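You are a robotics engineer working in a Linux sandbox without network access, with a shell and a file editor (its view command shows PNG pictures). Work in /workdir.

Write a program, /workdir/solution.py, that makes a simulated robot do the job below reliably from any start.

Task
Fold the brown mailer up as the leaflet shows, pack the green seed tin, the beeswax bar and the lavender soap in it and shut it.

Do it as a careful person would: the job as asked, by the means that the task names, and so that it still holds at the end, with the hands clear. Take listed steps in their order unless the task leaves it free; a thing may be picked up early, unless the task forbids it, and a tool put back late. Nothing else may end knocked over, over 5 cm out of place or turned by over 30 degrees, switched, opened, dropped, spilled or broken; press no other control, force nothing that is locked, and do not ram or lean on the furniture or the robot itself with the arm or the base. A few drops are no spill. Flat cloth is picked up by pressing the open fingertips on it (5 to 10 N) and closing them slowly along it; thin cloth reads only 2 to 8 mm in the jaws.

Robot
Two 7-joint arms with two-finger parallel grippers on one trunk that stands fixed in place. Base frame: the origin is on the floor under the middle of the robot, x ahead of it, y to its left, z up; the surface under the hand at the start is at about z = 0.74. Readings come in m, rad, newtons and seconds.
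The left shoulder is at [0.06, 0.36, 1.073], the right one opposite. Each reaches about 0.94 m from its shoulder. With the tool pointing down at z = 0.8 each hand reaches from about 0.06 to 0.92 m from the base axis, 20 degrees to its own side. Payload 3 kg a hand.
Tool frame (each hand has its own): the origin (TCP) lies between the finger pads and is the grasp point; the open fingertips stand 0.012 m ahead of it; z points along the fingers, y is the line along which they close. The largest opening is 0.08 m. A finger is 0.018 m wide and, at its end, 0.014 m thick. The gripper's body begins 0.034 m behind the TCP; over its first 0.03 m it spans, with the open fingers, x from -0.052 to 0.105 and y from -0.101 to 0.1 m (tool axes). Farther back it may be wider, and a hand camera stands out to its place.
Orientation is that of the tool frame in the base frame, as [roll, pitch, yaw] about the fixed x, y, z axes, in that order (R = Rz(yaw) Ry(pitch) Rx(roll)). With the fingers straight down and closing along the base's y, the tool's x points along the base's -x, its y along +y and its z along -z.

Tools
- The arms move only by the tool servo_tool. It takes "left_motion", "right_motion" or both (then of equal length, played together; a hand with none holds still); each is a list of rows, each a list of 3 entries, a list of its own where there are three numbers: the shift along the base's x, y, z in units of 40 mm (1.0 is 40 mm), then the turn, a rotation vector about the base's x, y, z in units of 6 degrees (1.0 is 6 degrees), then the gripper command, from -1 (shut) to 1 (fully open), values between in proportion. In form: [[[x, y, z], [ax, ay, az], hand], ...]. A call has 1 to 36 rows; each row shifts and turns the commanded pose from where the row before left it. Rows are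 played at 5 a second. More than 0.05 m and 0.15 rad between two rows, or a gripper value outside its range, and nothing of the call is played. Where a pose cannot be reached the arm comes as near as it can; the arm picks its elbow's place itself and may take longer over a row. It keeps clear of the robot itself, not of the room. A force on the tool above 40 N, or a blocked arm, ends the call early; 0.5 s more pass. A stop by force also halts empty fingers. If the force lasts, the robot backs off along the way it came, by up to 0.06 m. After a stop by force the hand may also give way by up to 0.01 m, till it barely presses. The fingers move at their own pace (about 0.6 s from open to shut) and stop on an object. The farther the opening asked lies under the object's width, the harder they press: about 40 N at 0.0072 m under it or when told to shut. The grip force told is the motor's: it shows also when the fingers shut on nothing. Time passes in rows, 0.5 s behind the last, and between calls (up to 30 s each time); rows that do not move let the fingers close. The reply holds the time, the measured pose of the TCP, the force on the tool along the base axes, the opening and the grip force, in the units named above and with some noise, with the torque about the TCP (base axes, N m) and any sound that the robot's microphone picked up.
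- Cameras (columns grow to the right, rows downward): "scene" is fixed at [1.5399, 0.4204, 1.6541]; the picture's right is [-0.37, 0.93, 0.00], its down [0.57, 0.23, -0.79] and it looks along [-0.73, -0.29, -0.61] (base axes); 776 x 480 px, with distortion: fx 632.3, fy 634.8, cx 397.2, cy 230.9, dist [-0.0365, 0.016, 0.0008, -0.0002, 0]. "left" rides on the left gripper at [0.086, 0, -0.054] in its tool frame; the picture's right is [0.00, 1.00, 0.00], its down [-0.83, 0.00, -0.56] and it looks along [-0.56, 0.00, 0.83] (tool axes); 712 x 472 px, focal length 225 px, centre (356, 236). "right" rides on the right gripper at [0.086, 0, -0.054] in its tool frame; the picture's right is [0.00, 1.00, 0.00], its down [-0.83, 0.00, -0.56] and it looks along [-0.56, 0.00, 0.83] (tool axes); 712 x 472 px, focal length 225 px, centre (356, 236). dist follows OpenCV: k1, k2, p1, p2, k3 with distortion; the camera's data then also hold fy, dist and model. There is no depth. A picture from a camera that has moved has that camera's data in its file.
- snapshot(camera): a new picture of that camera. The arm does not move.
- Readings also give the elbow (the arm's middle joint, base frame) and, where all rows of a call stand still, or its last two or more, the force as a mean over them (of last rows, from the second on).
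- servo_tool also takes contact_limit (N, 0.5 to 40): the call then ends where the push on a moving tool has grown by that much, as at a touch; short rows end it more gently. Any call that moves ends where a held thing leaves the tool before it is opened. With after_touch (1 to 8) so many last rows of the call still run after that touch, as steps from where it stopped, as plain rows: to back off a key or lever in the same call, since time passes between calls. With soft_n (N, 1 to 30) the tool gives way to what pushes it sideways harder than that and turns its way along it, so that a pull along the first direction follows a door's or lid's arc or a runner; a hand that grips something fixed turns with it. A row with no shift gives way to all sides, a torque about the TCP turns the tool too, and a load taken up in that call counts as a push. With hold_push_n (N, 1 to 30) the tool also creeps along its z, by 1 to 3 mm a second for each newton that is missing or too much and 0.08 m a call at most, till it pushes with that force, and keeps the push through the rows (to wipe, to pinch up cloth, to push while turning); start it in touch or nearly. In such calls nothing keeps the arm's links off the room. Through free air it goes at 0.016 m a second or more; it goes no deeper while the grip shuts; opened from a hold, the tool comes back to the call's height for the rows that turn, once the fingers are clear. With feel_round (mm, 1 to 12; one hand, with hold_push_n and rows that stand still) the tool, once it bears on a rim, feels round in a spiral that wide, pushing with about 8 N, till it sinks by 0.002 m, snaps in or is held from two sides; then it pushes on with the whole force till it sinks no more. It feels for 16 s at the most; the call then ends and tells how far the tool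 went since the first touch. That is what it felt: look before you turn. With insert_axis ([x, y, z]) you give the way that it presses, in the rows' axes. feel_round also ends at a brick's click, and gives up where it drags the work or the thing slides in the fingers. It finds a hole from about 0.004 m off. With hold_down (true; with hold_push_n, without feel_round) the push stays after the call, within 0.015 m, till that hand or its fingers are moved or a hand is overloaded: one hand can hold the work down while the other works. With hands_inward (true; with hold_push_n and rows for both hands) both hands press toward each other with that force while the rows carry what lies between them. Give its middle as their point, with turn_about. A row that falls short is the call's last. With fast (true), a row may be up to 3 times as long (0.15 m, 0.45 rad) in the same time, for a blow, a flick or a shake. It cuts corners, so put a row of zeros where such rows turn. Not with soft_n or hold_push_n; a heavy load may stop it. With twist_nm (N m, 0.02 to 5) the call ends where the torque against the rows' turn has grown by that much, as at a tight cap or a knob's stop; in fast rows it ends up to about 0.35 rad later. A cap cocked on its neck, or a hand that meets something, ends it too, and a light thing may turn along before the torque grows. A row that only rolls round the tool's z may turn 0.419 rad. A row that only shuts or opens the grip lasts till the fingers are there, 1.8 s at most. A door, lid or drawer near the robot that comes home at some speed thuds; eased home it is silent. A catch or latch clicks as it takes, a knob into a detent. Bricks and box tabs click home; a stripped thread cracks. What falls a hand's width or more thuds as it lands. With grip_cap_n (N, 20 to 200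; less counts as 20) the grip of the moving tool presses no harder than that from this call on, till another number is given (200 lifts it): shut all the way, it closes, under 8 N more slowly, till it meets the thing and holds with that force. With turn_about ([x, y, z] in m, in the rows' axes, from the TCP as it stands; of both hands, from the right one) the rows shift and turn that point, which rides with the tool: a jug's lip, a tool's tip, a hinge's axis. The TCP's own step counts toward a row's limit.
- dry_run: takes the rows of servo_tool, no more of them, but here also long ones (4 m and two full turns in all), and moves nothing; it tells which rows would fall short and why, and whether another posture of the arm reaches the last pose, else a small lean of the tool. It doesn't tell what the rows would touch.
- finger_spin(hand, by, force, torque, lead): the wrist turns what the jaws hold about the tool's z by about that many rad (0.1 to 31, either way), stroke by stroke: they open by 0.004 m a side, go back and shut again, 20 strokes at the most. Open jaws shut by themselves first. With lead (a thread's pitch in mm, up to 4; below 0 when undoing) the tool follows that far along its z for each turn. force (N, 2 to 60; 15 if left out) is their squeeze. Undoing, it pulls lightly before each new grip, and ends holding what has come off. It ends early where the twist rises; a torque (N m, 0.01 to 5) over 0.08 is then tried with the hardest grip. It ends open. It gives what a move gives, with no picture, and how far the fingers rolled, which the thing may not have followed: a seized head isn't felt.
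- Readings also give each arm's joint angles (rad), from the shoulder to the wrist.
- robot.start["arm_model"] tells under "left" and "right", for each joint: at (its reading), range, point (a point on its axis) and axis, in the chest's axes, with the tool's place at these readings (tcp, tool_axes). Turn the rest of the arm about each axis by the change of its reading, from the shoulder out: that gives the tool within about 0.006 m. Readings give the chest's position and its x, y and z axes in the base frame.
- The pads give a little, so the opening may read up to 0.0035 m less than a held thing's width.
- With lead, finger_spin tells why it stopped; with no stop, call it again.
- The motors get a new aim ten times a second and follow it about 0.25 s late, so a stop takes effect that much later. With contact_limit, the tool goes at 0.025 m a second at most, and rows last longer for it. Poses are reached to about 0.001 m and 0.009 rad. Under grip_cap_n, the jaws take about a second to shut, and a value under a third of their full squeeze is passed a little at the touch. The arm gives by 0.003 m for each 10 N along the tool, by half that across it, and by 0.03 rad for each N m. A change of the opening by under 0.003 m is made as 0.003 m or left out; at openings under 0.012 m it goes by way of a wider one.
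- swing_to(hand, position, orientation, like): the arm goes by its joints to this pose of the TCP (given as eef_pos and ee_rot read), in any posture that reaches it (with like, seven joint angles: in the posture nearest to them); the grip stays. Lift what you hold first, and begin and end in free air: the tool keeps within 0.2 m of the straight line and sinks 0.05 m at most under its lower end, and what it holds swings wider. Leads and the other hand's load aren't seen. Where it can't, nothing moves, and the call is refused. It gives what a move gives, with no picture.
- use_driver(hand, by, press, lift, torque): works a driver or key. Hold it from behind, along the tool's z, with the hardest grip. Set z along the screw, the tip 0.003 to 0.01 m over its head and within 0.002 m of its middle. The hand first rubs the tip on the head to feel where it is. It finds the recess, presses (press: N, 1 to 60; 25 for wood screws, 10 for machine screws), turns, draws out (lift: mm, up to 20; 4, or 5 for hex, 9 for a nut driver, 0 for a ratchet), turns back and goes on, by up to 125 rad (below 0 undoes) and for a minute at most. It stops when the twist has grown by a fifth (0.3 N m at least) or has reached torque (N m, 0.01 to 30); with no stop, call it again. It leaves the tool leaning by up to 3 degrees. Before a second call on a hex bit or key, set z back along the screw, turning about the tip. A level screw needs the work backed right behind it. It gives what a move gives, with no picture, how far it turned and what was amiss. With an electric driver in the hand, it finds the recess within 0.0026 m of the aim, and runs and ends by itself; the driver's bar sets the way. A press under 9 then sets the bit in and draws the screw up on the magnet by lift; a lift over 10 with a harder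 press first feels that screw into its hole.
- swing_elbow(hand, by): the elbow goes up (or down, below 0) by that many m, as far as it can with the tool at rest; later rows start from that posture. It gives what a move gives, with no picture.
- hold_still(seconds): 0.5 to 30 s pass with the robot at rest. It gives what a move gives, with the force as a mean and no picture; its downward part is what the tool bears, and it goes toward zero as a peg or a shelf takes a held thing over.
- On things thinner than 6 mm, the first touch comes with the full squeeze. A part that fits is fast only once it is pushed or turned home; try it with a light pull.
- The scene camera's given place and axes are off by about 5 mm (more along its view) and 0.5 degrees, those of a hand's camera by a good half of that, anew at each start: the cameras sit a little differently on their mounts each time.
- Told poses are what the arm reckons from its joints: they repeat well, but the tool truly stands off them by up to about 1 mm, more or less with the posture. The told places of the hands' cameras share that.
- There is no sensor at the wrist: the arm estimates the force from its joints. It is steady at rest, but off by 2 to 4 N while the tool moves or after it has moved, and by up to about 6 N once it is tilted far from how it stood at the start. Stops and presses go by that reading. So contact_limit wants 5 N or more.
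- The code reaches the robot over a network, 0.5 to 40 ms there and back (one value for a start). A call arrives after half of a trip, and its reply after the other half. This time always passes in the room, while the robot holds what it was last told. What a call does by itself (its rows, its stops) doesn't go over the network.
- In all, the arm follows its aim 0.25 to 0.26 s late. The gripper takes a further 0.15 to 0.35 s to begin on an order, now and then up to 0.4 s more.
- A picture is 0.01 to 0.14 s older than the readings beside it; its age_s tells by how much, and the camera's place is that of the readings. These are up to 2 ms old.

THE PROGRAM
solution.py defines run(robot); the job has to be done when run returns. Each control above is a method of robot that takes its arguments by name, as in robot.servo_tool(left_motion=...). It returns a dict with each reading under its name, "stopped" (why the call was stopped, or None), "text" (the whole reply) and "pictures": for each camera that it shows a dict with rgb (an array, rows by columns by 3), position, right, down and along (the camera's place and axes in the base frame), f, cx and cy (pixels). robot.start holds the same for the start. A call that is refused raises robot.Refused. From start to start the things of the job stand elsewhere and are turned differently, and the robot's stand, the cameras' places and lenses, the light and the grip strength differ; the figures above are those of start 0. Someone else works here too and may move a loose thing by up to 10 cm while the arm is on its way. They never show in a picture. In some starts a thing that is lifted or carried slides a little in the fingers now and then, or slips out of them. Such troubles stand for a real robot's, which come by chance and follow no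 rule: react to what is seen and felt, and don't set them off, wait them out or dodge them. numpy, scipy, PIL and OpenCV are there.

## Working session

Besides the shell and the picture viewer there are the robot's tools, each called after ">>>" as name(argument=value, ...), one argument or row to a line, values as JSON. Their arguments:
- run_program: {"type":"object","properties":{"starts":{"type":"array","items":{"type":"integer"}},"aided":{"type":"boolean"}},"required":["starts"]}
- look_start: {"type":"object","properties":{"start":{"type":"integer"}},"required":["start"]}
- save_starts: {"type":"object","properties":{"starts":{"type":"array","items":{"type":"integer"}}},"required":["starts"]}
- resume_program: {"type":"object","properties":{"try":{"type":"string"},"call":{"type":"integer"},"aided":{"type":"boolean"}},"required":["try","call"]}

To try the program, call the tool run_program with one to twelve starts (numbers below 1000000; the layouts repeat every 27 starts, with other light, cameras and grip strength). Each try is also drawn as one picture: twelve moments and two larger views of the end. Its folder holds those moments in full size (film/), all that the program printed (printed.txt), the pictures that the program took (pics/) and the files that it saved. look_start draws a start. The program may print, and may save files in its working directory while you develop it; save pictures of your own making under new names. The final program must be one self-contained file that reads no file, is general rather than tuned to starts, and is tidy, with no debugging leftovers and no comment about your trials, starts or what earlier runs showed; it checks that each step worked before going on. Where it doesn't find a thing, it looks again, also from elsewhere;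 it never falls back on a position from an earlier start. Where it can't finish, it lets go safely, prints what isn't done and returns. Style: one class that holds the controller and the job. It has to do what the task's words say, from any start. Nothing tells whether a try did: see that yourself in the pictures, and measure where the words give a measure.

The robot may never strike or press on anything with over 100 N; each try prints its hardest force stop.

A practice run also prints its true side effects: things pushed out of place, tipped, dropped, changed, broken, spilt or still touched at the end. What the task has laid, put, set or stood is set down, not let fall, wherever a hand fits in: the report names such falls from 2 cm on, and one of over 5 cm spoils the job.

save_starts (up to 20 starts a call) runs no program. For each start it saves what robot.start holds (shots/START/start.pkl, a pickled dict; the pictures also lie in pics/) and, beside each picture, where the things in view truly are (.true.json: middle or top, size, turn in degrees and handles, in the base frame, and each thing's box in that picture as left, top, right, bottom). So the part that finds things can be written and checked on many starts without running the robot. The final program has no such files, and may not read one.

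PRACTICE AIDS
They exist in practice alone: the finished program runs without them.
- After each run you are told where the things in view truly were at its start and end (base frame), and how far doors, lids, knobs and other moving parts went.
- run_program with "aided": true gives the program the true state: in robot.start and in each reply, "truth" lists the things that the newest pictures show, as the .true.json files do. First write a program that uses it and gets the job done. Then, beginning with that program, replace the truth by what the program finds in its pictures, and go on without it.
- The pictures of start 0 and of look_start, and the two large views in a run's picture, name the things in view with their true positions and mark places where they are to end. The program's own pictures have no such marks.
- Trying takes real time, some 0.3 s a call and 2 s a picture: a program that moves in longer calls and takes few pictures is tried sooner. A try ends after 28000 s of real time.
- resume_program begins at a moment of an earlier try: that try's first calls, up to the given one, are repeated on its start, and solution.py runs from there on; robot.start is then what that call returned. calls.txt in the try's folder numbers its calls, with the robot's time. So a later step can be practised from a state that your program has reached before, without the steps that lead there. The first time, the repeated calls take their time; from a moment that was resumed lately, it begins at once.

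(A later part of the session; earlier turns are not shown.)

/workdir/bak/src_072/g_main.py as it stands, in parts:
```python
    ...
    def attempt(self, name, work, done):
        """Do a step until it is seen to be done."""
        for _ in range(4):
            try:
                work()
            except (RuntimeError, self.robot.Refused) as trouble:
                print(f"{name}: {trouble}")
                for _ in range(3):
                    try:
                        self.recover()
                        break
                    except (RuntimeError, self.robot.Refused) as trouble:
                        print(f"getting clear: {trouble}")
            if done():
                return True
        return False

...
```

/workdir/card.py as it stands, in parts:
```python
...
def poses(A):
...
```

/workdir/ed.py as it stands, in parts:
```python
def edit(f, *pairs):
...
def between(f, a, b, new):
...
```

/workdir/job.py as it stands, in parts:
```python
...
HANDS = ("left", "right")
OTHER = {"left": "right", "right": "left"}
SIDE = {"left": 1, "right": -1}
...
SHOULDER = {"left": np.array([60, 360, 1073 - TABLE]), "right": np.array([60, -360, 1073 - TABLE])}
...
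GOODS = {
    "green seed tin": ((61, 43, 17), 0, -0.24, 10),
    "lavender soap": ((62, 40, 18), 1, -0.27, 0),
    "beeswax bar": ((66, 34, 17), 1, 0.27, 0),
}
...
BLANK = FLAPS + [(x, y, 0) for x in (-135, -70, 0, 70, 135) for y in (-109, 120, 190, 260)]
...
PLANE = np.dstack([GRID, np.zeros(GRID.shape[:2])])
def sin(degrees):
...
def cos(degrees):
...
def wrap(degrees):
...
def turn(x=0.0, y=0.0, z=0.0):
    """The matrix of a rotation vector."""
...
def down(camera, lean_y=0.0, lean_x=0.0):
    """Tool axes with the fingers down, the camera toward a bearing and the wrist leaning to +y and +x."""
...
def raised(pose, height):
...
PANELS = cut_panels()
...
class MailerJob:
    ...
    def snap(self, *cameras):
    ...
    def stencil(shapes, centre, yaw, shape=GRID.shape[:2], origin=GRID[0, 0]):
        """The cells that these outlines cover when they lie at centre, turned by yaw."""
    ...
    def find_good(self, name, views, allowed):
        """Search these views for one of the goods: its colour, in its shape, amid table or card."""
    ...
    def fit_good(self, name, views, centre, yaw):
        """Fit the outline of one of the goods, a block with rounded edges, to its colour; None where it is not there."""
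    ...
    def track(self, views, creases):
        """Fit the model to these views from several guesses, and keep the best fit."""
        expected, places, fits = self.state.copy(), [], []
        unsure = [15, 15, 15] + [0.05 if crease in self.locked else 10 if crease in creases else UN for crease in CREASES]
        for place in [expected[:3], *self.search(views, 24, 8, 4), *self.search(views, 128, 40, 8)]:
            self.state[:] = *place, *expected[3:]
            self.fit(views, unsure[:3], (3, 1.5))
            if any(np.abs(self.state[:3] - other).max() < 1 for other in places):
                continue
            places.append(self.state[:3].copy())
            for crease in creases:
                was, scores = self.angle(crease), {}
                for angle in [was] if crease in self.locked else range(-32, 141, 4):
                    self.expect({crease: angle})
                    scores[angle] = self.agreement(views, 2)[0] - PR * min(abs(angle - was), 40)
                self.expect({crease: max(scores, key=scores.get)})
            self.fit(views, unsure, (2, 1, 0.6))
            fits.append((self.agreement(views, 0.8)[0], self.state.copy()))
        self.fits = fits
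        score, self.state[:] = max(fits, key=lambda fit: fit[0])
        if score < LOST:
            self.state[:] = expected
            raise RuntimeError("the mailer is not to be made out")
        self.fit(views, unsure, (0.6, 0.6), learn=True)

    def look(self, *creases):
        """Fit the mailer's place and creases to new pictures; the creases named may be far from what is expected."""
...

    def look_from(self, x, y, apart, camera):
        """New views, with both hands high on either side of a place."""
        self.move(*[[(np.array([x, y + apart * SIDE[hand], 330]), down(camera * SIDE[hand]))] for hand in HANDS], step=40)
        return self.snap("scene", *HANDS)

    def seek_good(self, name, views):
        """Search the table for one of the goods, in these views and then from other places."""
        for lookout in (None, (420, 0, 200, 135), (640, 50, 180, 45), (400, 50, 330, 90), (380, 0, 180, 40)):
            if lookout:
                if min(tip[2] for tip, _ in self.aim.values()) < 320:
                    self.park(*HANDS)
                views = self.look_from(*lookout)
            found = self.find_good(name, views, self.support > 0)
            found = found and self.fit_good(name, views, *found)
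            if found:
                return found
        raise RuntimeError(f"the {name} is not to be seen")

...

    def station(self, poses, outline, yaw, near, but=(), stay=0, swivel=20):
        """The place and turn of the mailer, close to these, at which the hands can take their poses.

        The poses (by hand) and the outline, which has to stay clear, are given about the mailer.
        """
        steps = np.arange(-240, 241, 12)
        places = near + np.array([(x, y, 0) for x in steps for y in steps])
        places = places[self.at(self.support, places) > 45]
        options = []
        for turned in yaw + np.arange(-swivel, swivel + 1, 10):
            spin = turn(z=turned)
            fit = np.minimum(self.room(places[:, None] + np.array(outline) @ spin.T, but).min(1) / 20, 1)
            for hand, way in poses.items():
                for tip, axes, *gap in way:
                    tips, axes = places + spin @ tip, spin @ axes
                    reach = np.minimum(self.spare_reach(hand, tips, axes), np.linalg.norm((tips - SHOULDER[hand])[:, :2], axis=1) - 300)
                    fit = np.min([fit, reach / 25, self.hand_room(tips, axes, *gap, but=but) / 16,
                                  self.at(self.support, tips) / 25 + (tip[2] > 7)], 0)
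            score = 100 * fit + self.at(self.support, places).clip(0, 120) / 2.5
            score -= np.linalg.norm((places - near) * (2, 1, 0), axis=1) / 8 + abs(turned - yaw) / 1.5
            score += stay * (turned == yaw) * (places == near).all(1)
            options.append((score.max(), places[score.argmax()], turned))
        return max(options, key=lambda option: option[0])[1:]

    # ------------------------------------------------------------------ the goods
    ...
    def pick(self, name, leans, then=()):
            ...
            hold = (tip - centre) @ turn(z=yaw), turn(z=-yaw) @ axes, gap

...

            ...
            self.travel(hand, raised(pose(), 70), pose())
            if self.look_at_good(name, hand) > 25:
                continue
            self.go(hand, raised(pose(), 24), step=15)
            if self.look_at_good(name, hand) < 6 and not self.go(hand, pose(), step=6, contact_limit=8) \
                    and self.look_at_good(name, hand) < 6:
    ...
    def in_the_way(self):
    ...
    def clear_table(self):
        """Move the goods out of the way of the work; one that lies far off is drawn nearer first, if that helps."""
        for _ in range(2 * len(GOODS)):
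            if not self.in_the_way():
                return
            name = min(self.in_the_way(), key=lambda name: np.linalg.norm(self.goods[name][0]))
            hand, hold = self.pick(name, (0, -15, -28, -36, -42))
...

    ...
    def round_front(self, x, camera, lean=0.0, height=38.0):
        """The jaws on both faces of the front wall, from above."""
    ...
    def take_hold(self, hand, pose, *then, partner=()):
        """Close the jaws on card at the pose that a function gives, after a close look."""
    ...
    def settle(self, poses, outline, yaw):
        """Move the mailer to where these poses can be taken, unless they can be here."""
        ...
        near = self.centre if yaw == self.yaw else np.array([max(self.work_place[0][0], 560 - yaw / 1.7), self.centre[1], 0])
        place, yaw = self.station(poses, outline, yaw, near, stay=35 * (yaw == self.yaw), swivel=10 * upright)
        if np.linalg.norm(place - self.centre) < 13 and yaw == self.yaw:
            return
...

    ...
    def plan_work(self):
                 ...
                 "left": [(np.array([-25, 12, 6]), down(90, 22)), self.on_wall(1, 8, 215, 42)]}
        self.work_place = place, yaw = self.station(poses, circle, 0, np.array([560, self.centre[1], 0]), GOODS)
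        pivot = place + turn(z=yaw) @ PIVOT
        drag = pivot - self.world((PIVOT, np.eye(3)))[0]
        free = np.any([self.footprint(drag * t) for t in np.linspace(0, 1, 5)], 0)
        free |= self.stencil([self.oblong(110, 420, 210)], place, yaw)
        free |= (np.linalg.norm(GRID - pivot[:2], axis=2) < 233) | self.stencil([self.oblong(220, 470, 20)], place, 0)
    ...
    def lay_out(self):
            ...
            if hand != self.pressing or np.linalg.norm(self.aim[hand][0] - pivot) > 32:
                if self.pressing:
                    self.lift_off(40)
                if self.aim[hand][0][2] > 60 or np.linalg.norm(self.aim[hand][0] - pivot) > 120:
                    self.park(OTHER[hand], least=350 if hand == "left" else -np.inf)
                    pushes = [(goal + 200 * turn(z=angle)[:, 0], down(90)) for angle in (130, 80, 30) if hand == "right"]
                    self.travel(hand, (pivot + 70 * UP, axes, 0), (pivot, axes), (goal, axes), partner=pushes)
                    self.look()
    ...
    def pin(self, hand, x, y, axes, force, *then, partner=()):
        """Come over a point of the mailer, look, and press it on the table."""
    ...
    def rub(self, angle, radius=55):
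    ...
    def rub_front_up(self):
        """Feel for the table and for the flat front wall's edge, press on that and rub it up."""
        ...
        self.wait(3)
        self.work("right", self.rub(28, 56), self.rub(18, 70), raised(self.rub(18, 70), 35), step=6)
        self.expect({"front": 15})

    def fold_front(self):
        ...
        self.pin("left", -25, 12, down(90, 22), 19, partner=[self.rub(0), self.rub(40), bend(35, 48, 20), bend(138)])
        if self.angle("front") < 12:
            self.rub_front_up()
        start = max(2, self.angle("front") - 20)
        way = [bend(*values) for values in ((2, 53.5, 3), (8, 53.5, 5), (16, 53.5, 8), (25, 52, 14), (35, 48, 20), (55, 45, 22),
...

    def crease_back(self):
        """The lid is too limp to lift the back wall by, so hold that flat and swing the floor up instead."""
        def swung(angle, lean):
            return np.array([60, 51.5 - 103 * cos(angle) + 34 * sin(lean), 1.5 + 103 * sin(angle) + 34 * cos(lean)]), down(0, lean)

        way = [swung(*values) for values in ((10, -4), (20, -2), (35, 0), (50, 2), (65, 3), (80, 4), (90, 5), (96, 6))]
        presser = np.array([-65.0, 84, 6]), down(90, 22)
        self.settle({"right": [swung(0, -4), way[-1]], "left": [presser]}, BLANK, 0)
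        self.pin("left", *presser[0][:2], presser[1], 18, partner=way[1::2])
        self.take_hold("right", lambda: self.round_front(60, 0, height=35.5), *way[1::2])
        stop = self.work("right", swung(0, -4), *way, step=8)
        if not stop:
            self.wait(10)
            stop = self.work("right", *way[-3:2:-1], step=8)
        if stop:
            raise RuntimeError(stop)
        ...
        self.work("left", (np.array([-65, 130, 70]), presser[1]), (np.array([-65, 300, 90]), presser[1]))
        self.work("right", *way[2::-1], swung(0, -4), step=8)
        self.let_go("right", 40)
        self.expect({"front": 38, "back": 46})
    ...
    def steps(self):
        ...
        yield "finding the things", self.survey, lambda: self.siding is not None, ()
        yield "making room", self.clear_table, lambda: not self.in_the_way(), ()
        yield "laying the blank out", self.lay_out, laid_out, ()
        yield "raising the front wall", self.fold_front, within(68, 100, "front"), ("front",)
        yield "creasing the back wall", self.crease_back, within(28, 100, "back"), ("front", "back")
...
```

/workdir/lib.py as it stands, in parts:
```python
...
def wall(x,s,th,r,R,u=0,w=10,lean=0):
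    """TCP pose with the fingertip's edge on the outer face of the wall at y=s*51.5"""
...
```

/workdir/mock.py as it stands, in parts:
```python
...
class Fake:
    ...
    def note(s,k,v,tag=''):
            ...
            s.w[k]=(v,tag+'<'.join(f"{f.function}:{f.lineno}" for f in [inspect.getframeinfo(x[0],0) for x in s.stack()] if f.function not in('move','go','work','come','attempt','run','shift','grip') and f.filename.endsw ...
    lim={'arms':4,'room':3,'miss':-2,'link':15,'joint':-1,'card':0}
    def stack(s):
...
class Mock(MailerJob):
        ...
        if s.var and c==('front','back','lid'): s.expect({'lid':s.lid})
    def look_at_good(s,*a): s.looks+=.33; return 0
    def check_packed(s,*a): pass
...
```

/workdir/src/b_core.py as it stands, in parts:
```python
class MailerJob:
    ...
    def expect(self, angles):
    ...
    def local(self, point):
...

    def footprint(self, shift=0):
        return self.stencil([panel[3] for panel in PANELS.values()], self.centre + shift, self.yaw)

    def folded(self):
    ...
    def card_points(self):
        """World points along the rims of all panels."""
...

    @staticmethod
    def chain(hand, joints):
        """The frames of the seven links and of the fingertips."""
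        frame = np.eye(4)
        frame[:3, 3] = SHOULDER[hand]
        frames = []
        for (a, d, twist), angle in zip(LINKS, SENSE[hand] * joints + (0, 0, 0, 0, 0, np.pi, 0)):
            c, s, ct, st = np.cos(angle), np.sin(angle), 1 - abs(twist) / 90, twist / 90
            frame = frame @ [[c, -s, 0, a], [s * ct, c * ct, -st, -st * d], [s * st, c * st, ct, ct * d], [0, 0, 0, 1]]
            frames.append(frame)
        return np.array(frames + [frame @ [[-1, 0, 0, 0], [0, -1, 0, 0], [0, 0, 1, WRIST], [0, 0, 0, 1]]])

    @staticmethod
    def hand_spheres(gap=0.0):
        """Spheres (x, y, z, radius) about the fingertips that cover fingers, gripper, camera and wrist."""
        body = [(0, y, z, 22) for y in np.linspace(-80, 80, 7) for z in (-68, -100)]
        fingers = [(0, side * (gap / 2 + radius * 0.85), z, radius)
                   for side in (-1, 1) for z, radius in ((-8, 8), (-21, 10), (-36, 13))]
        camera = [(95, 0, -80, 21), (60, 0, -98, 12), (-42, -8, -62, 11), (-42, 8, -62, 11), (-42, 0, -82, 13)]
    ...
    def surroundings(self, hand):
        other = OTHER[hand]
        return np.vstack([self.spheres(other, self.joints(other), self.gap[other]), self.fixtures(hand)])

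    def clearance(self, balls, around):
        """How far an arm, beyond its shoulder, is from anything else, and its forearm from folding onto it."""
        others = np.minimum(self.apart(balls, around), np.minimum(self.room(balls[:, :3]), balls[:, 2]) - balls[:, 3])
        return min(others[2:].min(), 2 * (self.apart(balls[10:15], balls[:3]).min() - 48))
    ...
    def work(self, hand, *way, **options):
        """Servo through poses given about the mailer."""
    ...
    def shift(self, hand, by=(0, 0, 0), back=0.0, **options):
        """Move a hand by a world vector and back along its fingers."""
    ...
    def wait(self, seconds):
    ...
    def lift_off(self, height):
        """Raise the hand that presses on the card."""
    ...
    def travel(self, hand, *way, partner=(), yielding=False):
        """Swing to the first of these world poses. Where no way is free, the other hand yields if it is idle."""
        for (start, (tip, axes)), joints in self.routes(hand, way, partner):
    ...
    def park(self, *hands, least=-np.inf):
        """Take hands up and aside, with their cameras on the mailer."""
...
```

```bash
cd /workdir && cat > /tmp/e10.py <<'EOF'
from ed import *
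import re
edit('src/b_core.py',
('''    def footprint(self, shift=0):
        return self.stencil([panel[3] for panel in PANELS.values()], self.centre + shift, self.yaw)
''','''    def footprint(self, *place):
        """The cells that the flat blank covers, as it lies or at another place and turn."""
        return self.stencil([panel[3] for panel in PANELS.values()], *place or (self.centre, self.yaw))
'''),
('''        """Swing to the first of these world poses. Where no way is free, the other hand yields if it is idle."""''',
 '''        """Swing to the first of these world poses. Where no way is free, the arm unfolds, or the other one yields if it is idle."""'''),
('''        other = OTHER[hand]
        if yielding or self.aim[other][0][2] < 200:
            raise RuntimeError(f"no free way for the {hand} hand")
        self.travel(other, (np.array([420, 480 * SIDE[other], 400]), down(110 * SIDE[other])), yielding=True)
        self.travel(hand, *way, partner=partner, yielding=True)
''','''        other, outward = OTHER[hand], (self.aim[hand][0] - SHOULDER[hand]) * (1, 1, 0)
        if np.linalg.norm(outward) < 320:
            self.shift(hand, outward * (360 / np.linalg.norm(outward) - 1))
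        elif yielding or self.aim[other][0][2] < 200:
            raise RuntimeError(f"no free way for the {hand} hand")
        else:
            self.travel(other, (np.array([420, 480 * SIDE[other], 400]), down(110 * SIDE[other])), yielding=True)
            yielding = True
        self.travel(hand, *way, partner=partner, yielding=yielding)
'''))
edit('src/d_track.py',('range(-32, 141, 4)','range(-32, 113, 4)'),
('''    def look_from(self''','''    def review(self, *creases):
        """Look from above with both hands clear, and notice any of the goods that has been moved."""
        self.park(*HANDS)
        views = self.snap("scene", *HANDS)
        self.track(views, creases)
        for name, (centre, yaw) in self.goods.items():
            if name != self.held and not self.fit_good(name, views, centre, yaw):
                found = self.find_good(name, views, np.linalg.norm(PLANE - centre, axis=2) < 130)
                found = found and self.fit_good(name, views, *found)
                if found:
                    self.goods[name] = found
                    self.stowed.discard(name)

    def look_from(self'''))
between('src/e_goods.py','    def station(self','        steps = np.arange(-240','''    def stations(self, poses, outline, yaw, near, but=(), stay=0, swivels=(0, -10, 10)):
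        """Places and turns of the mailer, close to these, at which the hands can take their poses; the best first.

        The poses (by hand) and the outline, which has to stay clear, are given about the mailer.
        """
''')
edit('src/e_goods.py',('yaw + np.arange(-swivel, swivel + 1, 10)','yaw + np.array(swivels)'),
('''            options.append((score.max(), places[score.argmax()], turned))
        return max(options, key=lambda option: option[0])[1:]
''','''            options += zip(score, places, itertools.repeat(turned))
        return sorted(options, key=lambda option: -option[0])

    def first_free(self, stations):
        """The best of these places and turns, given that the card must not shove anything on its way there."""
        card, best = self.local(self.card_points()), (-np.inf,)
        for score, place, yaw in stations:
            if score < best[0]:
                break
            room = min(self.room(self.centre + t * (place - self.centre) + card @ turn(z=self.yaw + t * wrap(yaw - self.yaw)).T).min()
                       for t in np.linspace(0.15, 1, 8))
            best = max(best, (score - 10 * max(0, 10 - room), place, yaw), key=lambda option: option[0])
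        return best[1:]
'''),
('''            if not self.in_the_way():
                return
''','''            if not self.in_the_way():
                break
'''),
('''            self.look_at_good(name, hand)

    def spots''','''            self.look_at_good(name, hand)
        self.review()

    def spots'''))
edit('src/f_fold.py',
('''        place, yaw = self.station(poses, outline, yaw, near, stay=35 * (yaw == self.yaw), swivel=10 * upright)
''','''        stations = self.stations(poses, outline, yaw, near, stay=35 * (yaw == self.yaw), swivels=(0, -10, 10) if upright else (0,))
        place, yaw = self.first_free(stations)
'''),
('''        self.work_place = place, yaw = self.station(poses, circle, 0, np.array([560, self.centre[1], 0]), GOODS)
''','''        self.work_place = place, yaw = self.stations(poses, circle, 0, np.array([560, self.centre[1], 0]), GOODS)[0][1:]
        _, aside, turned = self.stations(self.crease_poses(), BLANK, yaw, place, GOODS, stay=35)[0]
'''),
('''        free = np.any([self.footprint(drag * t) for t in np.linspace(0, 1, 5)], 0)
''','''        free = np.any([self.footprint(self.centre + t * drag, self.yaw) | self.footprint(place + 1.1 * t * (aside - place), turned)
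                       for t in np.linspace(0, 1, 5)], 0)
'''),
('''        self.work("right", self.rub(28, 56), self.rub(18, 70), raised(self.rub(18, 70), 35), step=6)
        self.expect({"front": 15})
''','''        self.work("right", self.rub(28, 56), self.rub(18, 70), raised(self.rub(0, 70), 60), step=6)
        self.expect({"front": 15})
        self.look("front")
'''),
('''        if self.angle("front") < 12:
            self.rub_front_up()
''','''        for _ in range(3):
            if self.angle("front") < 11:
                self.rub_front_up()
'''),
('''    def crease_back(self):
        """The lid is too limp to lift the back wall by, so hold that flat and swing the floor up instead."""
        def swung(angle, lean):
            return np.array([60, 51.5 - 103 * cos(angle) + 34 * sin(lean), 1.5 + 103 * sin(angle) + 34 * cos(lean)]), down(0, lean)

        way = [swung(*values) for values in ((10, -4), (20, -2), (35, 0), (50, 2), (65, 3), (80, 4), (90, 5), (96, 6))]
        presser = np.array([-65.0, 84, 6]), down(90, 22)
        self.settle({"right": [swung(0, -4), way[-1]], "left": [presser]}, BLANK, 0)
        self.pin("left", *presser[0][:2], presser[1], 18, partner=way[1::2])
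        self.take_hold("right", lambda: self.round_front(60, 0, height=35.5), *way[1::2])
        stop = self.work("right", swung(0, -4), *way, step=8)
        if not stop:
            self.wait(10)
            stop = self.work("right", *way[-3:2:-1], step=8)
''','''    @staticmethod
    def crease_poses():
        """One hand on the flat back wall, and the other's way as it swings the floor up by the front wall."""
        swing = [(np.array([60, 51.5 - 103 * cos(angle) + 34 * sin(lean), 1.5 + 103 * sin(angle) + 34 * cos(lean)]), down(0, lean))
                 for angle, lean in ((0, -4), (10, -4), (20, -2), (35, 0), (50, 2), (65, 3), (80, 4), (90, 5), (96, 6))]
        return {"left": [(np.array([-65.0, 84, 6]), down(90, 22))], "right": swing}

    def crease_back(self):
        """The lid is too limp to lift the back wall by, so hold that flat and swing the floor up instead."""
        (presser,), way = self.crease_poses().values()
        self.settle(self.crease_poses(), BLANK, 0)
        self.pin("left", *presser[0][:2], presser[1], 18, partner=way[2::2])
        self.take_hold("right", lambda: self.round_front(60, 0, height=35.5), *way[2::2])
        stop = self.work("right", *way, step=8)
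        if not stop:
            self.wait(10)
            stop = self.work("right", *way[6:3:-1], step=8)
'''),
('''        self.work("right", *way[2::-1], swung(0, -4), step=8)
''','''        self.work("right", *way[3:0:-1], step=8)
        self.work("right", way[0], step=3, contact_limit=8)
'''))
s=open('src/f_fold.py').read()
s,n=re.subn(r'        self\.park\(\*HANDS\)\n        self\.look\(','        self.review(',s); print(n)
s=s.replace('''        yield "raising the front wall"''','''        yield "making room", self.clear_table, lambda: not self.in_the_way(), ()
        yield "raising the front wall"''') if 0 else s
open('src/f_fold.py','w').write(s)
edit('src/g_main.py',('''        self.park(*HANDS)
        self.look(*creases)
''','''        self.review(*creases)
'''))
edit('src/f_fold.py',('''        if self.pressing:
            self.lift_off(50)
        self.review()
''','''        if self.pressing:
            self.lift_off(50)
        self.review()
        if self.in_the_way():
            self.clear_table()
'''))
edit('mock.py',('''    def look_at_good(s,*a)''','''    def review(s,*c): s.park(*HANDS); s.look(*c)
    def first_free(s,st):
        place,yaw=super().first_free(st); card=s.local(s.card_points())
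        s.robot.note('shove',min(s.room(s.centre+t*(place-s.centre)+card@turn(z=s.yaw+t*wrap(yaw-s.yaw)).T).min() for t in np.linspace(0,1,20))); return place,yaw
    def look_at_good(s,*a)'''),("lim={'arms':4,","lim={'shove':6,'arms':4,"))
EOF
PYTHONPATH=. python3 /tmp/e10.py && ./build.sh && grep -n "footprint(" job.py && (python3 mock.py -v 7 25 > /tmp/m1.txt & python3 mock.py -v 10 4 > /tmp/m2.txt; wait; cat /tmp/m1.txt /tmp/m2.txt | cut -c1-220)
```

```text
10
217:    def footprint(self, *place):
683:        blank = self.distance_to(self.footprint())
1101:            yield spot + 3 * self.at(self.footprint(), spot) * UP
1320:        free = np.any([self.footprint(self.centre + t * drag, self.yaw) | self.footprint(place + 1.1 * t * (aside - place), turned)
 7 finding the things     [ 551.  177. -148.] c3 0s 
 7 making room            [ 551.  177. -148.] c54 5s 
 7 laying the blank out   [555. 167.  -0.] c21 2s 
 7 raising the front wall [555. 167.  -0.] c19 0s 
 7 creasing the back wall [507. 143. -10.] c37 1s 
 7 standing both walls up [507. 143. -10.] c22 1s 
 7 folding the ears in    [613. 227. -90.] c31 2s 
 7 folding the ears in    [613. 227. -90.] c19 1s 
 7 locking a side wall    [613. 227. -90.] c49 0s 
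 7 locking a side wall    [613. 227. -90.] c39 0s 
 7 folding a wing         [613. 227. -90.] c19 1s 
 7 folding a wing         [613. 227. -90.] c16 1s 
 7 folding the tuck flap  [613. 227. -90.] c21 0s 
 7 packing the lavender s [613. 227. -90.] c18 1s 
 7 packing the green seed [613. 227. -90.] c17 0s 
 7 packing the beeswax ba [613. 227. -90.] c14 1s 
 7 shutting the lid       [536. 131.   0.] c40 1s 
 7 == calls 439 looks 61 robot 1013s cpu 18s
25 finding the things     [589. 232.  22.] c3 0s 
25 making room            [589. 232.  22.] c57 5s 
25 laying the blank out   [567. 221.   0.] c19 1s 
25 raising the front wall [567. 221.   0.] c19 0s 
25 creasing the back wall [531. 125.   0.] c33 1s 
25 standing both walls up [531. 221.   0.] c30 1s 
25 folding the ears in    [ 553.  305. -100.] c32 2s 
25 folding the ears in    [ 553.  305. -100.] c19 1s 
25 locking a side wall    [ 553.  305. -100.] c48 1s 
25 locking a side wall    [ 553.  305. -100.] c39 1s 
25 folding a wing         [ 553.  305. -100.] c16 1s 
25 folding a wing         [ 553.  305. -100.] c16 1s 
25 folding the tuck flap  [ 553.  305. -100.] c21 1s 
25 packing the lavender s [ 553.  305. -100.] c19 1s 
25 packing the green seed [ 553.  305. -100.] c17 1s 
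25 packing the beeswax ba [ 553.  305. -100.] c14 1s 
25 shutting the lid       [488. 161.   0.] c39 2s 
25 == calls 441 looks 62 robot 1011s cpu 18s
10 finding the things     [545. 191. 180.] c3 0s 
10 making room            [545. 191. 180.] c44 4s 
10 laying the blank out   [565. 172.   0.] c28 3s 
10 raising the front wall [565. 172.   0.] c19 0s 
10 creasing the back wall [493. 148. -10.] c37 1s 
10 standing both walls up [493. 148. -10.] c22 1s 
10 folding the ears in    [613. 232. -90.] c31 2s 
10 folding the ears in    [613. 232. -90.] c19 1s 
10 locking a side wall    [613. 232. -90.] c49 0s 
10 locking a side wall    [613. 232. -90.] c39 0s 
10 folding a wing         [613. 232. -90.] c19 1s 
10 folding a wing         [613. 232. -90.] c16 1s 
10 folding the tuck flap  [613. 232. -90.] c21 0s 
10 packing the lavender s [613. 232. -90.] c18 1s 
10 packing the green seed [613. 232. -90.] c17 0s 
10 packing the beeswax ba [613. 232. -90.] c14 0s 
10 shutting the lid       [536. 124.  -0.] c39 1s 
10 == calls 435 looks 63 robot 1008s cpu 17s
 4 finding the things     [632. 202. -95.] c3 0s 
 4 making room            [632. 202. -95.] c35 3s 
 4 laying the blank out   [642. 130.  -4.] c26 2s 
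 4 raising the front wall [642. 130.  -4.] c19 0s 
 4 creasing the back wall [654. -26.  -4.] c33 1s 
 4 standing both walls up [666.  58.  -4.] c31 1s 
 4 folding the ears in    [656.  94. -90.] c31 1s 
 4 folding the ears in    [656.  94. -90.] c19 1s 
 4 locking a side wall    [656.  94. -90.] c49 1s 
 4 locking a side wall    [656.  94. -90.] c39 0s 
 4 folding a wing         [656.  94. -90.] c19 1s 
 4 folding a wing         [656.  94. -90.] c19 1s 
 4 folding the tuck flap  [656.  94. -90.] c24 1s 
 4 packing the lavender s [656.  94. -90.] c19 1s 
 4 packing the green seed [656.  94. -90.] c20 1s 
 4 packing the beeswax ba [656.  94. -90.] c17 1s 
 4 shutting the lid       [644.  22.   0.] c40 1s 
 4 == calls 443 looks 63 robot 1027s cpu 17s
```

```bash
cd /workdir && ls && wc -l src/*.py && cat mall.sh && cat build.sh && cat mkdev.sh
```

```text
__pycache__
arm.py
bak
build.sh
card.py
dbg.py
dbg2.py
dev_tail.py
ed.py
exp_all.py
exp_close.py
exp_close2.py
exp_ears.py
exp_pack.py
exp_side2.py
exp_sides.py
exp_tuck.py
exp_walls.py
exp_wings.py
geo.py
job.py
last.sh
lg.sh
lib.py
mall.sh
mkdev.sh
mkexp.sh
mock.py
off.py
ov.py
pics
rect.py
rp.py
runs
sh.py
shots
sm.sh
solution.py
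src
start0
t.py
t0.py
t1.py
t2.py
t3.py
t4.py
t5.py
t6.py
t7.py
tab.py
tab2.py
x1.py
x2.py
   155 src/a_head.py
   404 src/b_core.py
   225 src/c_see.py
   171 src/d_track.py
   201 src/e_goods.py
   605 src/f_fold.py
    71 src/g_main.py
  1832 total
#!/bin/bash
# mall.sh [first [last]]
cd /workdir; ./build.sh; a=${1:-0}; b=${2:-26}
python3 mock.py $(seq $a 2 $b) > /tmp/m1.txt 2>&1 & python3 mock.py $(seq $((a+1)) 2 $b) > /tmp/m2.txt 2>&1; wait; cat /tmp/m1.txt /tmp/m2.txt | grep -v ' == ' | sort -n -s -k1,1 | cut -c1-250
#!/bin/bash
cd /workdir; cat src/[a-z]_*.py > job.py
#!/bin/bash
# usage: mkdev.sh "truth parts" resume last tries
cd /workdir; ./build.sh; cat job.py dev_tail.py > solution.py
echo "TRUTH='${1}'.split(); RESUME=${2:-None}; LAST=${3:-99}; TRIES=${4:-4}" >> solution.py; python3 -c "import solution"
```

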